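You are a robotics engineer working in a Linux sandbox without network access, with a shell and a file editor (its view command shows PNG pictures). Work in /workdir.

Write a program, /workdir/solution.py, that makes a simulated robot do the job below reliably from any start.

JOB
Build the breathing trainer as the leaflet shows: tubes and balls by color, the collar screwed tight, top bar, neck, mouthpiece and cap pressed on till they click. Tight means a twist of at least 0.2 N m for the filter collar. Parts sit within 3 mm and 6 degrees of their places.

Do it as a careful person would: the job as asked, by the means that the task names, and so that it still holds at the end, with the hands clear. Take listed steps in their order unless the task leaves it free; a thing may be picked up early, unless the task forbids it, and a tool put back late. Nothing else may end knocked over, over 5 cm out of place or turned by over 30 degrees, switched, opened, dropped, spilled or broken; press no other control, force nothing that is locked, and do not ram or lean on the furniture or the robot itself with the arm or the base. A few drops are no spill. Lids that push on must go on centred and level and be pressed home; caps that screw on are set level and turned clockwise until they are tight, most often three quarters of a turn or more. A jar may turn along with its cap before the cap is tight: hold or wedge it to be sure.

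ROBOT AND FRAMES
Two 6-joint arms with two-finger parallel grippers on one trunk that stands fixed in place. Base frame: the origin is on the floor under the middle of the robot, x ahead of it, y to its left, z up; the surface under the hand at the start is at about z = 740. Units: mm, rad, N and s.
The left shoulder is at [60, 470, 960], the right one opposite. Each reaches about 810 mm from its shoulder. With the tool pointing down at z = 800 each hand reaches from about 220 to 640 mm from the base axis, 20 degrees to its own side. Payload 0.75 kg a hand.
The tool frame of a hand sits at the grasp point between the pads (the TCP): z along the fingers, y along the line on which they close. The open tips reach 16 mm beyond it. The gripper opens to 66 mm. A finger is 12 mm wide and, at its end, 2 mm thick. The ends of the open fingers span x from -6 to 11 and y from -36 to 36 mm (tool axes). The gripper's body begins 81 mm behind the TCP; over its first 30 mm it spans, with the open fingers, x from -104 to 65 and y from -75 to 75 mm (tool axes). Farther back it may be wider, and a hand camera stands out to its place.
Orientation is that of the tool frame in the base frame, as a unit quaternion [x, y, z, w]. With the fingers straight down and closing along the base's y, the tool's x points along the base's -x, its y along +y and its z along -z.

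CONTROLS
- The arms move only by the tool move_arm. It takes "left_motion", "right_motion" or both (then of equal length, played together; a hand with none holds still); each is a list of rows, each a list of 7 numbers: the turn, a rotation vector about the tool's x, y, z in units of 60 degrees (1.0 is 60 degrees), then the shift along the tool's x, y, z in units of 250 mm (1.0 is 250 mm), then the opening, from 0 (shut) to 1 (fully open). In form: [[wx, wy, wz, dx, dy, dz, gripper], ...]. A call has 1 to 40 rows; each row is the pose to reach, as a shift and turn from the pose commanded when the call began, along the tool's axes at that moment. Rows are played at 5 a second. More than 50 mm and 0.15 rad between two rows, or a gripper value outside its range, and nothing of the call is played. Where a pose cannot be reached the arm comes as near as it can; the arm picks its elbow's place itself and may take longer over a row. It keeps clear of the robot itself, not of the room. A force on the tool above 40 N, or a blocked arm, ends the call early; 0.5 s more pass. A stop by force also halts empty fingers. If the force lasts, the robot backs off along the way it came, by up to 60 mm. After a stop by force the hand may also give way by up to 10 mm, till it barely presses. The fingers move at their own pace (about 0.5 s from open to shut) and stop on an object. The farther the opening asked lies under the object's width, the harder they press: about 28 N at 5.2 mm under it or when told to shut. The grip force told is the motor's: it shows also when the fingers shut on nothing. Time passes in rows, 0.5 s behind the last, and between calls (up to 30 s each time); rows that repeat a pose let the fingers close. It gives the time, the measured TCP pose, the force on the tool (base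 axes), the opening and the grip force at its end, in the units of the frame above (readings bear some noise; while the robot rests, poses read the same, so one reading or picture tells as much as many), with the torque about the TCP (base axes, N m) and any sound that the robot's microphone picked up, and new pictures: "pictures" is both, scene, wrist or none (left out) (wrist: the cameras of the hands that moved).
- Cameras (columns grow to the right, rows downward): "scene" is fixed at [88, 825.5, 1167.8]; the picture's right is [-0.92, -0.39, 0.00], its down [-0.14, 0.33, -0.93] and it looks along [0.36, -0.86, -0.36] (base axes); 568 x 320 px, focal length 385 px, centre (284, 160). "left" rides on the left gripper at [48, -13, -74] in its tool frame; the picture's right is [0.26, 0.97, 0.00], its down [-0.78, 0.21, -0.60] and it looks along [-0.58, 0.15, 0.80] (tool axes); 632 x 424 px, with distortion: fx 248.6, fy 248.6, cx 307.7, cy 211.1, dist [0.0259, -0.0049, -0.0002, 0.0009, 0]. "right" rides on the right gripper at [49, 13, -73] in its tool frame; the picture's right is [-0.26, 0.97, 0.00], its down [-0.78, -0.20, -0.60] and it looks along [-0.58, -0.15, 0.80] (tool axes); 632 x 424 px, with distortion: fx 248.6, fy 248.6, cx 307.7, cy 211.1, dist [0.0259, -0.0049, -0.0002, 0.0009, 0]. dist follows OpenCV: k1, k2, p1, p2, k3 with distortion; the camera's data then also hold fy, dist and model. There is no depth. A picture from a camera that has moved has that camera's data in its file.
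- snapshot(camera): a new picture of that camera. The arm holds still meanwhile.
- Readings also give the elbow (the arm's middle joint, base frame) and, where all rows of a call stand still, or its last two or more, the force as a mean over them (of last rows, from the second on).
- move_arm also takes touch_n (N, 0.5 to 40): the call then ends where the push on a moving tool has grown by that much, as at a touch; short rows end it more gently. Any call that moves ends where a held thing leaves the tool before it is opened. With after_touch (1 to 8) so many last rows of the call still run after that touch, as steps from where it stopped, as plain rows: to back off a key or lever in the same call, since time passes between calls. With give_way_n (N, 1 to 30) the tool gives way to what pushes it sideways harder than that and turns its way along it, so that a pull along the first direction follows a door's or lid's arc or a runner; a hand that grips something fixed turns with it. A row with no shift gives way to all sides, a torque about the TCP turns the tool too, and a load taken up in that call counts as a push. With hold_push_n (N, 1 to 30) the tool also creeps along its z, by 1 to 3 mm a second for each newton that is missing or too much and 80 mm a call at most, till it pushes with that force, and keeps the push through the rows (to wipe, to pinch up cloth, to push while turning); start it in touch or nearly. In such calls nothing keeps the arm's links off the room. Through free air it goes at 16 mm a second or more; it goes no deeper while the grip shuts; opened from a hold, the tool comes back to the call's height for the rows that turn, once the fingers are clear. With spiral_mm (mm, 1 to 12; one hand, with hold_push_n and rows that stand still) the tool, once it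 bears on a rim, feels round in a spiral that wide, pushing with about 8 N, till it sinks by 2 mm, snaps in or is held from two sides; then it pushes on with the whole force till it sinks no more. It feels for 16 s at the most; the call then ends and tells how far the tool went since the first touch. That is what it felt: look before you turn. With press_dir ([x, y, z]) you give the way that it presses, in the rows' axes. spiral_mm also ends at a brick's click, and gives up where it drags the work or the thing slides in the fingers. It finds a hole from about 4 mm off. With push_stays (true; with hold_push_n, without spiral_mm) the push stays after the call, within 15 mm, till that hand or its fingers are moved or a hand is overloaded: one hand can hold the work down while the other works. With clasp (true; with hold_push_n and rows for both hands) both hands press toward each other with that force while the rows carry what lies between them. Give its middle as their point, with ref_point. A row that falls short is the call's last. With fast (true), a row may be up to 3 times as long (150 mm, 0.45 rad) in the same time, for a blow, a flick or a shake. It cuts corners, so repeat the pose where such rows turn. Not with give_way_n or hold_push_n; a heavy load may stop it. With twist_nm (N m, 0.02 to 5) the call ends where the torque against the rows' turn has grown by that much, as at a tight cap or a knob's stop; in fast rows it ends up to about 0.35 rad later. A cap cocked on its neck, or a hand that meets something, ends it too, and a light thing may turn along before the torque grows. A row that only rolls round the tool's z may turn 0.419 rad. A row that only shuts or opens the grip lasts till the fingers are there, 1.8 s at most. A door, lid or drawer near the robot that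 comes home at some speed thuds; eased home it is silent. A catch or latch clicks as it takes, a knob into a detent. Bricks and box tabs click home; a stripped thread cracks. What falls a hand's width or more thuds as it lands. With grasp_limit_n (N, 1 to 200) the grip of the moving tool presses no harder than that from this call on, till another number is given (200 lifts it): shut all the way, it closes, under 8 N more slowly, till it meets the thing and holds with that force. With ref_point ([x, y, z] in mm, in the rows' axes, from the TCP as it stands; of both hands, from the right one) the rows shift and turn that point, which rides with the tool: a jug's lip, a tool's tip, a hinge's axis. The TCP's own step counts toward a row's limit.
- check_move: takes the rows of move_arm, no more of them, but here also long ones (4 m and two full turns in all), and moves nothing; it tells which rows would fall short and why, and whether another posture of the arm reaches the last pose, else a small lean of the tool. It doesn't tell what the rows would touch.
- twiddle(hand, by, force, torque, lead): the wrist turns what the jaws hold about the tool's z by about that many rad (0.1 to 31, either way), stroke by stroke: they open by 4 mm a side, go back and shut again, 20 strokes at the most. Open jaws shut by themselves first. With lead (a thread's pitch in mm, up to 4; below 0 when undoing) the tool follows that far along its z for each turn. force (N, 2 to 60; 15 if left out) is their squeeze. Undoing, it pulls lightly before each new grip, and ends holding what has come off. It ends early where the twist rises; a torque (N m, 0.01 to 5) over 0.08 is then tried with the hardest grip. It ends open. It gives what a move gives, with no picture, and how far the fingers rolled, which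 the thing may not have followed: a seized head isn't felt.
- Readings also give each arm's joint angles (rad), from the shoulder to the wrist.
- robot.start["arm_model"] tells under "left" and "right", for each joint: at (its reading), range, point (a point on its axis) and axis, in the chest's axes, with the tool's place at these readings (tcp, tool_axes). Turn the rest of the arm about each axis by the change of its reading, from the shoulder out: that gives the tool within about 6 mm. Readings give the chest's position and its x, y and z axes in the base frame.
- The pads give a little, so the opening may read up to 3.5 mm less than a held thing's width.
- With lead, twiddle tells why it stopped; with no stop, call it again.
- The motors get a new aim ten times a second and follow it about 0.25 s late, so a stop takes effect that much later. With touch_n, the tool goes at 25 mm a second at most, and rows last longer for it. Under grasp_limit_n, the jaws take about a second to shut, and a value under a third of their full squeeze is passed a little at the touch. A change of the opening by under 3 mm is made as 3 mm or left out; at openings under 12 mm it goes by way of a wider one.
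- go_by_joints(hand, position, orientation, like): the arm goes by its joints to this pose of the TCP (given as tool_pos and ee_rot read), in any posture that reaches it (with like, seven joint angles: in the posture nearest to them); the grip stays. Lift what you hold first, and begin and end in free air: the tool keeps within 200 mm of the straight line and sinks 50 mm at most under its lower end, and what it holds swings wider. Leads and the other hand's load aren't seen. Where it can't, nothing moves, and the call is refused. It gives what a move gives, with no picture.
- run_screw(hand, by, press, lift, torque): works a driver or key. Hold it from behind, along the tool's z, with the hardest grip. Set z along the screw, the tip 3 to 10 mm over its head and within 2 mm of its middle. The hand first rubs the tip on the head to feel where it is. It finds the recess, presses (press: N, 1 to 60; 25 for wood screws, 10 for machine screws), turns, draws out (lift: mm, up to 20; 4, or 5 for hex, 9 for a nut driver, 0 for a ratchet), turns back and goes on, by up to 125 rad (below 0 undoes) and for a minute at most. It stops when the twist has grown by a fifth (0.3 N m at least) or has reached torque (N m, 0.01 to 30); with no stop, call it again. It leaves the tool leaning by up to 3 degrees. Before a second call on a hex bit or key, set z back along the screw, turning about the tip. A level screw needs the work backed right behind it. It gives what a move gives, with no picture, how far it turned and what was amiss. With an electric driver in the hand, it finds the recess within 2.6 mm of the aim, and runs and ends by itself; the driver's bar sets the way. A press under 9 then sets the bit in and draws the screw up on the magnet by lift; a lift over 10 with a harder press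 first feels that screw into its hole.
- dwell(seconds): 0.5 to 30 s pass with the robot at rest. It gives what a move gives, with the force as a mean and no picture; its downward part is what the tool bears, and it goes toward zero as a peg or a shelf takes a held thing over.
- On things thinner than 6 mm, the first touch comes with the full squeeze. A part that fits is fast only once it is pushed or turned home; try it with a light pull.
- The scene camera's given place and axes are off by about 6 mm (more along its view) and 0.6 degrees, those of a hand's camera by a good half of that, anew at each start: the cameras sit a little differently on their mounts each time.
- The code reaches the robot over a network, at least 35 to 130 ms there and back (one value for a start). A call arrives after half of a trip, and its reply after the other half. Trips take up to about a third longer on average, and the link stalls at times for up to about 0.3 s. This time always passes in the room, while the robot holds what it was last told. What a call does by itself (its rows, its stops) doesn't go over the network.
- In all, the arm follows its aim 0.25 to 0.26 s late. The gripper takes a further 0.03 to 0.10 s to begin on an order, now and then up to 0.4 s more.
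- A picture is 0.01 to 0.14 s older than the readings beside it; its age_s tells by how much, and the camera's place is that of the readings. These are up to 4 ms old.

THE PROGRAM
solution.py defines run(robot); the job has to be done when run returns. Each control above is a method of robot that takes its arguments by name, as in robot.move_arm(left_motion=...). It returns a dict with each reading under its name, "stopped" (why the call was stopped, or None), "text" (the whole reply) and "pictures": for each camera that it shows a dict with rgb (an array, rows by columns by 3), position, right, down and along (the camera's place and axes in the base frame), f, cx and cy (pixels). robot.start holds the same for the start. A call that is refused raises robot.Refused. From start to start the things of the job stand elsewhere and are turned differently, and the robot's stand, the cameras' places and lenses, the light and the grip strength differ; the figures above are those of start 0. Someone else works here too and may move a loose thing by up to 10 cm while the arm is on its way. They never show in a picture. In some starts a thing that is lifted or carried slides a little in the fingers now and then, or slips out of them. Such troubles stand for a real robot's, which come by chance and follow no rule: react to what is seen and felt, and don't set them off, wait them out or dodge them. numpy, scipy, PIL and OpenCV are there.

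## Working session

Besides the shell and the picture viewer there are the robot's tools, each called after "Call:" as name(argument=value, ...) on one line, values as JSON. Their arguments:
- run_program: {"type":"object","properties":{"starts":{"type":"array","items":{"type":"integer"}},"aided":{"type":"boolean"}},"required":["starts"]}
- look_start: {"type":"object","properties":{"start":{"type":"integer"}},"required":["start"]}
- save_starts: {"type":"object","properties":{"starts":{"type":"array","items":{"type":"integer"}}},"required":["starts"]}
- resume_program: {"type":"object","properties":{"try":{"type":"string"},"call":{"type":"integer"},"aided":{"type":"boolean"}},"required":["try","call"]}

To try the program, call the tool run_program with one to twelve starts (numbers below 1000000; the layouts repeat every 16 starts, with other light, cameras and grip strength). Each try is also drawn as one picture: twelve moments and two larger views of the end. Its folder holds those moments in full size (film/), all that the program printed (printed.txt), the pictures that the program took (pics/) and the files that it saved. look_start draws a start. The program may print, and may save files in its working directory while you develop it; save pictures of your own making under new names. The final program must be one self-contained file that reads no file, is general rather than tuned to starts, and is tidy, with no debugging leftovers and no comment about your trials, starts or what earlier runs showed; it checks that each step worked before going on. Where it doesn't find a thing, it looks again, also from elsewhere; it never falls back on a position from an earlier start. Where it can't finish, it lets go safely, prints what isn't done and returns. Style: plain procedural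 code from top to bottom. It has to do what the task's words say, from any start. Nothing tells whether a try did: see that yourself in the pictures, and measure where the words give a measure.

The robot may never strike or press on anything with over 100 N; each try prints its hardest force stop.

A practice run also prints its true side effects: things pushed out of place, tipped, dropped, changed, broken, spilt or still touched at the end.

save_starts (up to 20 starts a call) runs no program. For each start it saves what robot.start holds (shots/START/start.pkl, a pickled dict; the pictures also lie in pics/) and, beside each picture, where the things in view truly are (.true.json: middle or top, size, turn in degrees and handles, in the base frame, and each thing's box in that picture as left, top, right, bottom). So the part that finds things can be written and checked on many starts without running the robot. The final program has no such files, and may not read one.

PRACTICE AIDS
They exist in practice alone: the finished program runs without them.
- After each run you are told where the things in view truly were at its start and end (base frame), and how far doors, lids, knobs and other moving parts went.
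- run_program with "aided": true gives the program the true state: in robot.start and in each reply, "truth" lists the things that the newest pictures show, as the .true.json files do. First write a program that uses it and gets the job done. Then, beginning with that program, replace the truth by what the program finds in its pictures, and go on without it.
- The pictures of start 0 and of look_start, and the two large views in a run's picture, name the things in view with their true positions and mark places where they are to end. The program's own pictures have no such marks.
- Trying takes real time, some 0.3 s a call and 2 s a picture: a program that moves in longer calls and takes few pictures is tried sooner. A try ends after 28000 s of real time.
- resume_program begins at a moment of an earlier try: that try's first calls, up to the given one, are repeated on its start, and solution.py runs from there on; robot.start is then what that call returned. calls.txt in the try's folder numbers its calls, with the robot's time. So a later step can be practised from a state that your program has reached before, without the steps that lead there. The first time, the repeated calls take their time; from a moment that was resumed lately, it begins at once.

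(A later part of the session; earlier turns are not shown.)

```bash
cd /workdir && cat src/f_find.py src/g_plan.py
```

```text
# ---------------------------------------------------------------- finding things

PLAIN_SCORE = .22   # the share of borders that a model finds by chance
MAT_HALF, PLAN_CORNER, LEAFLET_LEAN = np.array([125., 310.]), np.array([160., -560.]), 30 * DEG


def inside_mat(points):
    """How far the points lie inside the mat's edge."""
    if 'mat' not in poses:
        return np.zeros(np.shape(points)[:-1])
    return (MAT_HALF - np.abs(place(inv(poses['mat']), points)[..., :2])).min(-1)


def footprint(name, T):
    """Points on which the thing rests."""
    low, high = bounds(MODELS[name])
    if name == 'base':
        return place(T, [(-88, -20, 0), (-88, 20, 0), (88, 20, 0), (86, -88, 0), (46, -88, 0)])
    if abs(T[2, 2]) < .7:
        return place(T, [(0, 0, 0), (0, 0, high[2])]) - high[0] * UP
    return place(T, np.array([(1, 0, 0), (-1, 0, 0), (0, 1, 0), (0, -1, 0)]) * high) - high[2] * (T[2, 2] < 0) * UP


def resting(name, T):
    """The nearest pose in which the thing rests on the mat or the table, and the weight of that expectation."""
    axis, pivot = T[:3, 2], centre(name, T)
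    level = unit(axis * [1, 1, 0]) if is_round(name) and abs(axis[2]) < .7 else UP * np.sign(axis[2])
    T = frame(R=swing(axis, level) @ T[:3, :3])
    T = shifted(T, pivot - centre(name, T))
    feet = footprint(name, T)
    inside = inside_mat(feet)
    floor = TABLE_Z + (MAT_Z - TABLE_Z) * ramp(inside, -4, 4).mean()
    flat = inside.min() > 6 or inside.max() < -6
    if name == 'base':
        weight = spread(80, .6, .25, 40) if flat else spread(80, 2, 1.5, 40)
    elif 'ball' in name:
        weight = spread(40, 2.5, .1, .1)
    else:
        weight = spread(40, 2, 2, 30) if flat else spread(40, 3, 7, 30)
    return shifted(T, (floor - feet[:, 2].mean()) * UP), weight


def overhead(views, hue, height):
    """How well a level plane matches a hue on average (2 mm cells from PLAN_CORNER on), and where it is seen at all."""
    points = np.dstack([np.moveaxis(np.indices((350, 560)), 0, -1) * 2 + PLAN_CORNER, np.full((350, 560), height)])
    total = seen = 0
    for view in views:
        ahead = place(inv(view['T']), points)
        pixels = project(view, ahead)
        free = sample(view['free'], pixels) * (ahead[..., 2] > 30)
        total, seen = total + free * sample(view['maps'][HUES.index(hue)], pixels), seen + free
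    return total / np.maximum(seen, .01), seen > .5


def best_rectangle(evidence, half, widest_yaw, apron=0):
    """The pose on the plan of the rectangle that holds the most evidence, with the least in an apron before it."""
    cells, trials = np.moveaxis(np.indices((351, 351)), 0, -1) * 2. - 350, []
    evidence = np.pad(np.float32(evidence), 175)
    for R in about(2, np.arange(-widest_yaw, widest_yaw + .1, 1) * DEG):
        x, y = np.moveaxis(cells @ R[:2, :2], -1, 0)
        shape = (np.abs(y) < half[1]) * (1. * (np.abs(x) < half[0]) - (x < -half[0]) * (x > -half[0] - apron))
        _, best, _, at = cv2.minMaxLoc(cv2.matchTemplate(evidence, np.float32(shape), cv2.TM_CCORR))
        trials.append((best / (shape > 0).sum(), frame(np.r_[PLAN_CORNER + 2 * np.array(at[::-1]), TABLE_Z], R)))
    return max(trials, key=lambda trial: trial[0])


def find_mat(views):
    match, seen = overhead(views, 'mat', MAT_Z)
    score, poses['mat'] = best_rectangle(np.clip(match - .4, -.3, .3) * seen, MAT_HALF, 10)
    return score > .1


def find_leaflet(views):
    match, seen = overhead(views, 'paper', TABLE_Z)
    cells = np.dstack([np.moveaxis(np.indices(match.shape), 0, -1) * 2 + PLAN_CORNER, 0 * match])
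    score, T = best_rectangle(match * seen * (inside_mat(cells) < -5), (10, 210), 20, 20)
    DEV['leaflet'] = score  # DEV
    if score > .08:
        poses['leaflet'] = T @ frame((-10, 0, 0), about(1, LEAFLET_LEAN))


def taken(view, names):
    """A mask of the picture's parts that show these things."""
    mask = np.zeros(view['free'].shape, np.uint8)
    for name in names:
        for solid in MODELS[name]:
            points = corners(solid['low'] - 2, solid['high'] + 2)
            ahead = place(inv(view['T']) @ poses[name], np.linspace(points[:4], points[4:], 12).reshape(-1, 3))
            if solid['hue'] != 'clear' and (ahead[:, 2] > 20).any():
                cv2.fillConvexPoly(mask, cv2.convexHull(project(view, ahead[ahead[:, 2] > 20]).astype(np.int32)), 1)
    return mask


def spots(view, hue, least, most, known=()):
    """The middle pixels of the patches of a hue whose area on the table lies within bounds (mm2), clearest first."""
    match, found = view['maps'][HUES.index(hue)] * view['free'] * (1 - taken(view, known)), []
    for threshold in (.45, .6, .75, .92):
        mask = cv2.morphologyEx(np.uint8(match > threshold), cv2.MORPH_CLOSE, np.ones((3, 3)))
        _, labels, stats, middles = cv2.connectedComponentsWithStats(cv2.morphologyEx(mask, cv2.MORPH_OPEN, np.ones((2, 2))))
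        points = on_plane(view, middles, MAT_Z + 25)
        seen = place(inv(view['T']), points)
        areas = stats[:, 4] * (seen[:, 2] / view['f']) ** 2 * unit(seen)[:, 2]
        for i in np.flatnonzero((areas > least) & (areas < most) & (np.abs(points[:, :2] - (520, 0)) < (380, 600)).all(1)):
            x, y, width, height = stats[i, :4]
            window = np.s_[max(y - 5, 0):y + height + 5, max(x - 5, 0):x + width + 5]
            patch, values = labels[window] == i, view['maps'][HUES.index(hue)][window]
            rim = (cv2.dilate(np.uint8(patch), np.ones((9, 9))) > 0) & ~patch
            if i and rim.any():
                found.append(((values[patch].mean() - np.percentile(values[rim], 70)) * min(areas[i], most / 6) ** .5, middles[i]))
    pixels = []
    for _, pixel in sorted(found, key=lambda f: -f[0]):
        if all(np.linalg.norm(pixel - other) > 12 for other in pixels):
            pixels.append(pixel)
    return pixels


def on_table(point):
    x, y, _ = place(inv(poses['leaflet']), point) if 'leaflet' in poses else (-1, 0, 0)
    return 170 < point[0] < 780 and abs(point[1]) < 560 and (x < 0 or abs(y) > 210)


def merit(found):
    return found['score'] * min(found['count'] / 30, 1)


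def base_merit(found):
    return (found['score'] - PLAIN_SCORE) * min(found['count'], 350) ** .5


def find_base(view, model):
    """Looks for the base all over one picture."""
    trials = []
    for pixel in spots(view, 'blue', 1500, 60000)[:2]:
        point = on_plane(view, pixel, MAT_Z + 30)
        for R in about(2, np.arange(0, 360, 15) * DEG):
            trials.append(best_shift(view, model, frame(point - R @ [20, -12, 30], R), 45))
    trials = [T for _, T in sorted(trials, key=lambda t: -t[0])[:2]]
    trials = [best_shift(view, model, T, 12)[1] for T in trials + [T @ frame(R=about(2, np.pi)) for T in trials]]
    return [fit([view], model, T, T, spread(30, 20, 5, 15), reaches=(12, 8, 5, 3, 2.5)) for T in trials]


def refind_base(view, model, T, span):
    """Looks for the base near a pose."""
    trials = [best_shift(view, model, nudged(T, np.r_[np.zeros(5), yaw * DEG]), span) for yaw in (-6, 0, 6)]
    trials = [T, max(trials, key=lambda t: t[0])[1]]
    return max((fit([view], model, T, T, spread(30, 20, 5, 15), reaches=(12, 8, 5, 3, 2.5)) for T in trials), key=base_merit)


def attitudes(name):
    """The ways in which the thing may rest."""
    if name == 'top bar':
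        return list(about(2, np.arange(0, 180, 10) * DEG))
    lying = list(about(2, np.arange(0, 180 if name == 'filter' else 360, 15) * DEG) @ about(1, np.pi / 2))
    return [np.eye(3)] + lying * ('ball' not in name)


def anchor_of(name):
    """The middle of the thing's main patch of colour."""
    return middle(MODELS[name][0]) if kind(name) == 'tube' else np.mean(bounds(MODELS[name]), 0)


def match_spot(view, name, pixel):
    """Fits the thing, resting in the ways that suit best, to the patch around a pixel."""
    model, anchor, trials = MODELS[name], anchor_of(name), []
    for R in attitudes(name):
        height = place(resting(name, frame(on_plane(view, pixel, MAT_Z), R))[0], anchor)[2]
        T = resting(name, frame(on_plane(view, pixel, height) - R @ anchor, R))[0]
        if on_table(centre(name, T)):
            trials.append(best_shift(view, model, T, 14))
    trials.sort(key=lambda trial: -trial[0] - 1e6 * standing(trial[1]))
    return [fit([view], model, T, *resting(name, T), reaches=(6, 4, 2.5)) for _, T in trials[:4]]


def scene_without(*names):
    return [(MODELS[name], T) for name, T in poses.items() if name not in names and name in PARTS + ['base']]


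def support(views, name, T):
    """The mean score of a pose in the three views that suit it best, and the pose that the views agree on."""
    expected, weight = resting(name, T)
    scores, pull = [PLAIN_SCORE] * 3, weight @ gap(expected, T)
    for view in views:
        found = fit([view], MODELS[name], T, T, spread(3, 2, 2, 4), scene_without(name), reaches=(5, 2.5))
        scores.append(found['score'] * min(found['count'] / 20, 1))
        if scores[-1] > PLAIN_SCORE + .1:
            trust = np.linalg.inv(np.linalg.inv(found['evidence'] + spread(50, 50, 50, 50)) + np.linalg.inv(spread(2, 2, 2, 2)))
            weight, pull = weight + trust, pull + trust @ gap(found['T'], T)
    return np.sort(scores)[-min(3, len(views)):].mean(), nudged(T, np.linalg.solve(weight, pull))


def candidates(name, views):
    """Looks for a loose thing all over these views; gives the likeliest poses with their scores."""
    model, fits = MODELS[name], []
    low, high = bounds(model)
    size = np.prod(np.sort(high - low)[1:])
    unmasked = [name] + ['leaflet'] * (kind(name) == 'tube') + ['mat'] * (model[0]['hue'] not in ('cream', 'cyan'))
    patches = [(view, pixel) for view in views
               for pixel in spots(view, model[0]['hue'], size / 40, size * 3, [n for n in poses if n not in unmasked])[:4]]
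    patches.sort(key=lambda p: np.linalg.norm(on_plane(*p, MAT_Z + 25) - p[0]['T'][:3, 3]) - 3 * min(p[1][1], 30))
    matched = np.zeros((0, 3))
    for view, pixel in patches:
        if (np.linalg.norm(pixels_of(view, matched) - pixel, axis=1) < 12).sum() < 3:
            found = match_spot(view, name, pixel)
            fits += found
            matched = np.vstack([matched] + [place(max(found, key=merit)['T'], anchor_of(name))] if found else [matched])
    tried = []
    for found in sorted(fits, key=merit, reverse=True):
        gaps = [(np.linalg.norm(centre(name, found['T']) - centre(name, T)), angle_between(found['T'][:3, 2], T[:3, 2]))
                for T in tried if standing(T) == standing(found['T'])]
        if found['score'] > PLAIN_SCORE and sum(d < 30 for d, _ in gaps) < 2 and all(d > 6 or a > .15 for d, a in gaps):
            tried.append(found['T'])
    fallen = .1 * (name in ('collar', 'cap'))
    return [(score - fallen * (not standing(T)), name, T) for score, T in (support(views, name, T) for T in tried[:12])]


def search(names, views):
    """Finds loose things in these views. Where two fit the same patch, the better fit has it."""
    for name in names:
        poses.pop(name, None)
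    for score, name, T in sorted((c for name in names for c in candidates(name, views)), key=lambda c: -c[0]):
        if name not in poses and score > PLAIN_SCORE + .12 and clearance(spheres_of(name, T), list(poses)) > -7:
            poses[name] = T
            DEV.setdefault('score', {})[name] = score  # DEV


# ---------------------------------------------------------------- planning

STAND_OFF = 45.     # how far the hand waits from a grip, and backs away from it
CRUISING_Z = MAT_Z + 122
WIDTHS = dict(tube=31., ball=24., bar=38., filter=23., collar=17.4, neck=24., mouthpiece=23.5, cap=23.5, base=18.2)
GRIP_HEIGHTS = dict(tube=(93, 80), filter=(19, 13), collar=(33,), neck=(51, 38), mouthpiece=(14,), cap=(12,))
ENTRIES = dict(tube=10., ball=8., bar=8., filter=10., collar=14., neck=14., mouthpiece=14., cap=14.)
DROPS = dict(ball=100., filter=5.)   # these are let go above their seats, where the fingers do not fit


def hand_spheres(opening):
    finger = np.vstack([row((0, 1.5, 14.2), (-13, 17, -50), 1.5, 11), row((7, 1.5, 14.2), (11, 17, -50), 1.5, 11),
                        row((-10, 17, -64), (-8, 17, -78), 11), row((16, 17, -62), (16, 17, -76), 11)])
    fingers = [(finger + [0, opening / 2, 0, 0]) * [1, side, 1, 1] for side in (1, -1)]
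    rail = [row((x, -62, -95), (x, 62, -95), 14) for x in (-7, 7)]
    cameras = [(54, -14, -81, 13), (54, 14, -81, 13), (40, 0, -105, 18), (-82, 0, -120, 29), (-45, 0, -135, 25)]
    return np.vstack(fingers + rail + [cameras, row((0, 0, -130), (0, 0, -200), 35)])


def arm_spheres(hand, q, opening, laden=False):
    """Spheres that fill the hand and forearm, and what the hand holds, for one or many sets of joint angles."""
    T, points, _ = chain(hand, q)
    spheres = hand_spheres(opening)
    if laden and arms[hand]['held']:
        spheres = np.vstack([spheres, spheres_of(arms[hand]['held'], arms[hand]['in_hand'])])
    forearm = np.moveaxis(np.linspace(points[..., 3, :], points[..., 2, :], 6)[1:], 0, -2)
    return np.concatenate([carried(T, spheres), np.concatenate([forearm, 0 * forearm[..., :1] + 38], -1)], -2)


def over_floor(spheres):
    """How far each set of spheres keeps above the mat, the table and what stands beside the table."""
    inside = inside_mat(spheres[..., :3]) + spheres[..., 3]
    aside = np.abs(spheres[..., 1] - poses['mat'][1, 3]) + spheres[..., 3] > 495 if 'mat' in poses else False
    floor = np.where(aside, TABLE_Z + 60, np.where(inside > -6, MAT_Z, TABLE_Z))
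    return (spheres[..., 2] - spheres[..., 3] - floor).min(-1)


def from_other_arm(hand, spheres, q=None):
    other = other_hand(hand)
    theirs = arm_spheres(other, true_joints(other) if q is None else q, arms[other]['opening'])
    mine, theirs = (a[..., a.reshape(-1, *a.shape[-2:])[0, :, 3] > 9, :] for a in (spheres, theirs))
    squares = (mine[..., :3] ** 2).sum(-1)[..., None] + (theirs[:, :3] ** 2).sum(1) - 2 * mine[..., :3] @ theirs[:, :3].T
    return (np.sqrt(np.maximum(squares, 0)) - mine[..., 3:] - theirs[:, 3]).min((-1, -2))


def other_hand(hand):
    return 'right' if hand == 'left' else 'left'


def raised(hand, q, height):
    """The posture with the wrist higher, and drawn in where it has to be."""
    T = shifted(forward(hand, q), height * UP)
    wrist = T[:3, 3] - TOOL_LENGTH * T[:3, 2] - shoulder(hand)
    excess = 1 - np.sqrt(max(586 ** 2 - wrist[2] ** 2, 1e4)) / np.hypot(*wrist[:2])
    return np.clip(inverse(hand, shifted(T, -max(excess, 0) * wrist * [1, 1, 0]))[0], JOINT_LOW, JOINT_HIGH) if height else q


def route(hand, start, goal):
    """A path between two postures, above the tallest loose thing if it can be, and how much room it lacks."""
    best, opening = (-np.inf, None), max(arms[hand]['opening'], arms[hand]['grip'])
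    ends = arm_spheres(hand, np.array([start, goal]), opening, True)
    lifts = np.clip(CRUISING_Z - (ends[..., 2] - ends[..., 3]).min(1), 0, min(np.linalg.norm(ends[0] - ends[1], axis=1).max(), 130))
    for extra in sorted(((a, b) for a in (0, 35, 80, -60) for b in (0, 35, 80, -60)), key=lambda e: np.abs(e).sum()):
        first, last = np.maximum(lifts + extra, 0)
        path = joint_path(hand, [start, raised(hand, start, first), raised(hand, goal, last), goal])
        fine = np.vstack([np.linspace(a, b, 3)[:2] for a, b in zip([start] + path, path)] + [goal])
        spheres = arm_spheres(hand, fine, opening, True)
        room = np.min([clearance(spheres, list(poses)), over_floor(spheres), from_other_arm(hand, spheres) - 10], 0)
        run = np.r_[0, np.cumsum(np.linalg.norm(np.diff(spheres[..., :3], axis=0), axis=-1).max(1))]
        need = np.minimum(20, np.minimum(room[0] + .12 * run, room[-1] + .12 * (run[-1] - run)) - 2)
        best = max(best, (min((room - need).min(), 0), path), key=lambda b: b[0])
        if best[0] == 0:
            break
    return best


def viewpoints(hand, point, count):
    """Free tool poses, as unlike as may be, from which the hand's camera sees a point well."""
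    yaws, pitches, distances, sights = np.meshgrid(np.arange(-120, 121, 15), np.arange(-24, 25, 8), (250, 300), (-.27, -.5))
    R, sights = downward(yaws.ravel(), pitches.ravel()), unit(np.outer(sights, (1, 0, 0)) + UP) * distances.reshape(-1, 1)
    T = frame(point - (R @ (sights + arms[hand]['mount'][:3, 3])[..., None])[..., 0], R)
    q, margin = inverse(hand, T)
    spheres = arm_spheres(hand, q, FULL_OPENING)
    able = np.flatnonzero((margin > .1) & (np.abs(q[:, 3]) < .8) & (np.abs(q[:, 5]) < 2) & (clearance(spheres, list(poses)) > 30)
                          & ((spheres[..., 2] - spheres[..., 3]).min(1) > CRUISING_Z) & (from_other_arm(hand, spheres) > 40)
                          & (T[:, 0, 3] - TOOL_LENGTH * T[:, 0, 2] > 200))
    costs = np.linalg.norm(sights, axis=1) / 300 - 1.5 * unit(sights)[:, 0]
    chosen = sorted(able, key=lambda i: costs[i] + abs(q[i, 3]) + abs(q[i, 5]) / 3 - R[i, 2, 2] ** 2)[:1]
    while 0 < len(chosen) < min(count, len(able)):
        chosen.append(max(able, key=lambda i: np.linalg.norm((q[chosen] - q[i]) * (1, 2, 2, 1, 2, .7), axis=1).min() - costs[i]))
    return list(T[chosen])


def symmetries(name):
    """The moves, in its own axes, that leave the thing as it is."""
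    spins = about(2, np.arange(0, 360, 15 if is_round(name) else 180 if name == 'top bar' else 360) * DEG)
    if kind(name) == 'ball':
        return frame((0, 0, 12)) @ frame(R=np.vstack([spins @ about(1, a * DEG) for a in (0, 15, -15, 30, -30, 42)])) @ frame((0, 0, -12))
    return frame(R=spins)


def holds(name):
    """The ways to hold the thing: poses of the tool in its axes, and their costs."""
    if name == 'base':
        ways = [((x, 0, 110), spin, lean, 0) for x in (-83.4, 83.4) for spin in (90, 270) for lean in range(-45, 46, 15)]
    elif name == 'top bar':
        ways = [((0, 0, 15), 0, lean, 0) for lean in range(-30, 31, 15)]
    elif kind(name) == 'ball':
        ways = [((0, 0, 9), 0, 0, 0)]
    else:
        ways = [((0, 0, height), 0, lean, .3 * k) for k, height in enumerate(GRIP_HEIGHTS[kind(name)])
                for lean in (0, 10, -10, 20, -20, 32, -32, 45, -45, 60, -60, 75, -75, 90, -90, 105, -105, 120, -120, 135, -135)]
    pad = frame((0 if name == 'collar' else -3.5, 0, -12.5 if kind(name) == 'ball' else -8.5))
    return np.array([frame(point, downward(spin, lean)) @ pad for point, spin, lean, _ in ways]), np.array([w[3] for w in ways])


def grip_costs(hand, name, T, grips, rise, slack):
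    """For tool poses at which the thing at T is taken or left: how awkward each is; infinite where it cannot be done."""
    flat = grips.reshape(-1, 4, 4)
    stations = np.stack([flat, flat @ frame((0, 0, -STAND_OFF / 2)), flat @ frame((0, 0, -STAND_OFF)), shifted(flat, rise * UP)], 1)
    q, margin = inverse(hand, stations)
    upright = -flat[:, 2, 2]
    able = np.flatnonzero((margin.min(1) > .02) & (upright > .55) & (np.abs(q[:, 0, 3]) < 1.7)
                          & (stations[:, 2, 0, 3] - TOOL_LENGTH * flat[:, 0, 2] > 190))
    costs = np.full(len(flat), np.inf)
    if len(able):
        q, spheres = q[able], arm_spheres(hand, q[able], min(WIDTHS[kind(name)] + slack, FULL_OPENING))
        room = clearance(spheres, [other for other in poses if other not in (name, 'mat')]).min(1)
        low = over_floor(spheres[:, 0][:, spheres[0, 0, :, 3] > 6]) - 4
        tips = over_floor(spheres[:, 0])
        own = (distance(MODELS[name], place(inv(T), spheres[:, 0, :, :3])) - spheres[:, 0, :, 3]).min(1)
        costs[able] = np.where((np.minimum(room, low) > 0) & (tips > 1.5) & (own > 0),
                               4 * (1 - upright[able]) + 2 * ramp(-margin[able].min(1), -.3, 0) + .15 * q[:, 0, 3] ** 2
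                               + .04 * q[:, 0, 5] ** 2 + 3 * ramp(-room, -14, 0) ** 2 + 2 * ramp(-low, -10, 0), np.inf)
    return costs.reshape(grips.shape[:-2])


def release_pose(name):
    return poses['base'] @ frame(np.add(SEATS[name], DROPS.get(kind(name), 0) * UP))


def options(hand, name, T, seating=False):
    """For each way to hold the thing at T, the least cost and the tool pose that has it."""
    ways, extra = holds(name)
    grips = T @ symmetries(name) @ ways[:, None]
    costs = grip_costs(hand, name, T, grips, ENTRIES[kind(name)] + 14 if seating else 25, 8 if seating else 14) + extra[:, None]
    if seating:
        lean = np.arccos(np.clip(-grips[..., 2, :3][..., 2], -1, 1))
        costs = np.where(lean < (5 if name == 'collar' else 24) * DEG, costs + 2 * lean + 5 * extra[:, None], np.inf)
    return costs.min(1), grips[np.arange(len(ways)), costs.argmin(1)]


def best_move(name, picks, goals, seating=False):
    """The cheapest way to take the thing to one of these goals (each a cost and a pose), or None."""
    best = None
    for hand, (pick_costs, pick_grips) in picks.items():
        for extra, T in goals if np.isfinite(pick_costs).any() else []:
            costs, grips = options(hand, name, T, seating)
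            costs = costs + pick_costs + extra
            k = costs.argmin()
            if costs[k] < (best['cost'] if best else np.inf):
                best = dict(cost=costs[k], hand=hand, pick=pick_grips[k], leave=grips[k], goal=T, seating=seating)
    return best


def free_spots(hands, name, count):
    """Flat, free places in easy reach of these hands, well apart, with their costs."""
    size = bounds(MODELS[name])[1].max() / 2 + 8
    points = place(poses['mat'], [(x, y, 0) for x in range(-150, 151, 15) for y in range(-430, 431, 15)])
    room = np.min([clearance(np.c_[points[:, :2], 0 * points[:, :2] + (height, 0)][:, None], [n for n in poses if n != name])
                   for height in (MAT_Z, MAT_Z + 25)], 0)
    reach = np.max([np.linalg.norm((points - shoulder(hand))[:, :2], axis=1) for hand in hands], 0)
    costs = np.where((np.abs(inside_mat(points)) > min(size, 20)) & (room > min(size + 4, 45)) & (points[:, 0] > 270) & (reach < 620),
                     ((reach - 400) / 110) ** 2 + (60 - room) / 15 + .5 * (inside_mat(points) < 0), np.inf)
    chosen = []
    for i in np.argsort(costs)[:np.isfinite(costs).sum()]:
        if len(chosen) < count and all(np.linalg.norm(points[i] - p) > 55 for _, p in chosen):
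            chosen.append((costs[i], points[i]))
    return chosen


def set_down(name, point, R):
    return resting(name, frame(point - R @ np.mean(bounds(MODELS[name]), 0), R))[0]


def rests(name, hands, turns, count):
    """Poses, with their costs, in which the thing may be left for a while."""
    goals = [(cost, set_down(name, point, R)) for cost, point in free_spots(hands, name, count) for R in turns]
    others = [other for other in poses if other != name]
    return [(cost, T) for cost, T in goals if np.abs(np.sign(inside_mat(footprint(name, T))).mean()) == 1
            and np.abs(inside_mat(footprint(name, T))).min() > 5 and clearance(spheres_of(name, T), others) > 12]


def plan_part(name):
    """The next move of a part: to its seat if one hold allows it, else to stand or to lie where it is taken better."""
    picks = {hand: options(hand, name, poses[name]) for hand in SIDE}
    move = best_move(name, picks, [(0, release_pose(name))], True)
    onward = {hand: options(hand, name, release_pose(name), True)[0] for hand in SIDE}
    upright = attitudes(name)[:1 if is_round(name) else 18:3]
    lying = about(2, np.arange(0, 360, 30) * DEG) @ about(1, np.pi / 2)
    for turns, count in ((upright, 5), (lying if is_round(name) and kind(name) != 'ball' else upright, 3)):
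        if move:
            break
        pairs = [(giver, taker) for giver in SIDE for taker in SIDE
                 if np.isfinite(picks[giver][0]).any() and np.isfinite(onward[taker]).any()]
        goals = [(cost + (options(pair[1], name, T)[0] + onward[pair[1]]).min(), T)
                 for pair in pairs for cost, T in rests(name, set(pair), turns, count)]
        goals = sorted((goal for goal in goals if np.isfinite(goal[0])), key=lambda goal: goal[0])
        move = best_move(name, picks, goals)
        onward = {hand: np.min([options(hand, name, T)[0] + cost for cost, T in goals[:6]] + [onward[hand] + np.inf], 0) for hand in SIDE}
    return move


def base_cost(T):
    """How ill the base stands for the work: the left hand fills its rings, the right hand builds on its socket."""
    rings = np.linalg.norm((place(T, [(-44, 0, 0), (44, 0, 0)]) - shoulder('left'))[:, :2], axis=1).max()
    socket = np.linalg.norm((place(T, SOCKET + (0,)) - shoulder('right'))[:2])
    room = clearance(spheres_of('base', T), [name for name in poses if name != 'base' and name not in seated])
    if inside_mat(footprint('base', T)).min() < 3 or room < 8:
        return np.inf
    return (max(rings - 520, 0) / 35) ** 2 + (max(socket - 520, 0) / 25) ** 2 + 6 * ramp(-room, -35, 0) ** 2 \
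        + (angle_between(T[:3, 0], (np.cos(-55 * DEG), np.sin(-55 * DEG), 0)) / (40 * DEG)) ** 2


def plan_base():
    """The next move of the base towards the best place for it."""
    def at(x, y, yaw):
        return poses['mat'] @ frame((x, y, MAT_Z - TABLE_Z), about(2, yaw * DEG))

    goals = [at(x, y, yaw) for x in range(-70, 21, 10) for y in range(-60, 101, 12) for yaw in range(-90, -9, 10)]
    goals = sorted(((2 * base_cost(T), T) for T in goals), key=lambda goal: goal[0])[:12]
    picks = {hand: options(hand, 'base', poses['base']) for hand in SIDE}
    move = best_move('base', picks, goals)
    if move:
        return dict(move, last=True)
    onward = {hand: np.min([options(hand, 'base', T)[0] + cost for cost, T in goals[:3]], 0) for hand in SIDE}
    goals = [at(x, y, yaw) for x in (-30, 0, 25) for y in (-30, 0, 30) for yaw in range(0, 360, 30)]
    goals = [(min((options(hand, 'base', T)[0] + onward[hand]).min() for hand in SIDE), T) for T in goals if np.isfinite(base_cost(T))]
    move = best_move('base', picks, goals)
    return move and dict(move, last=False)
```

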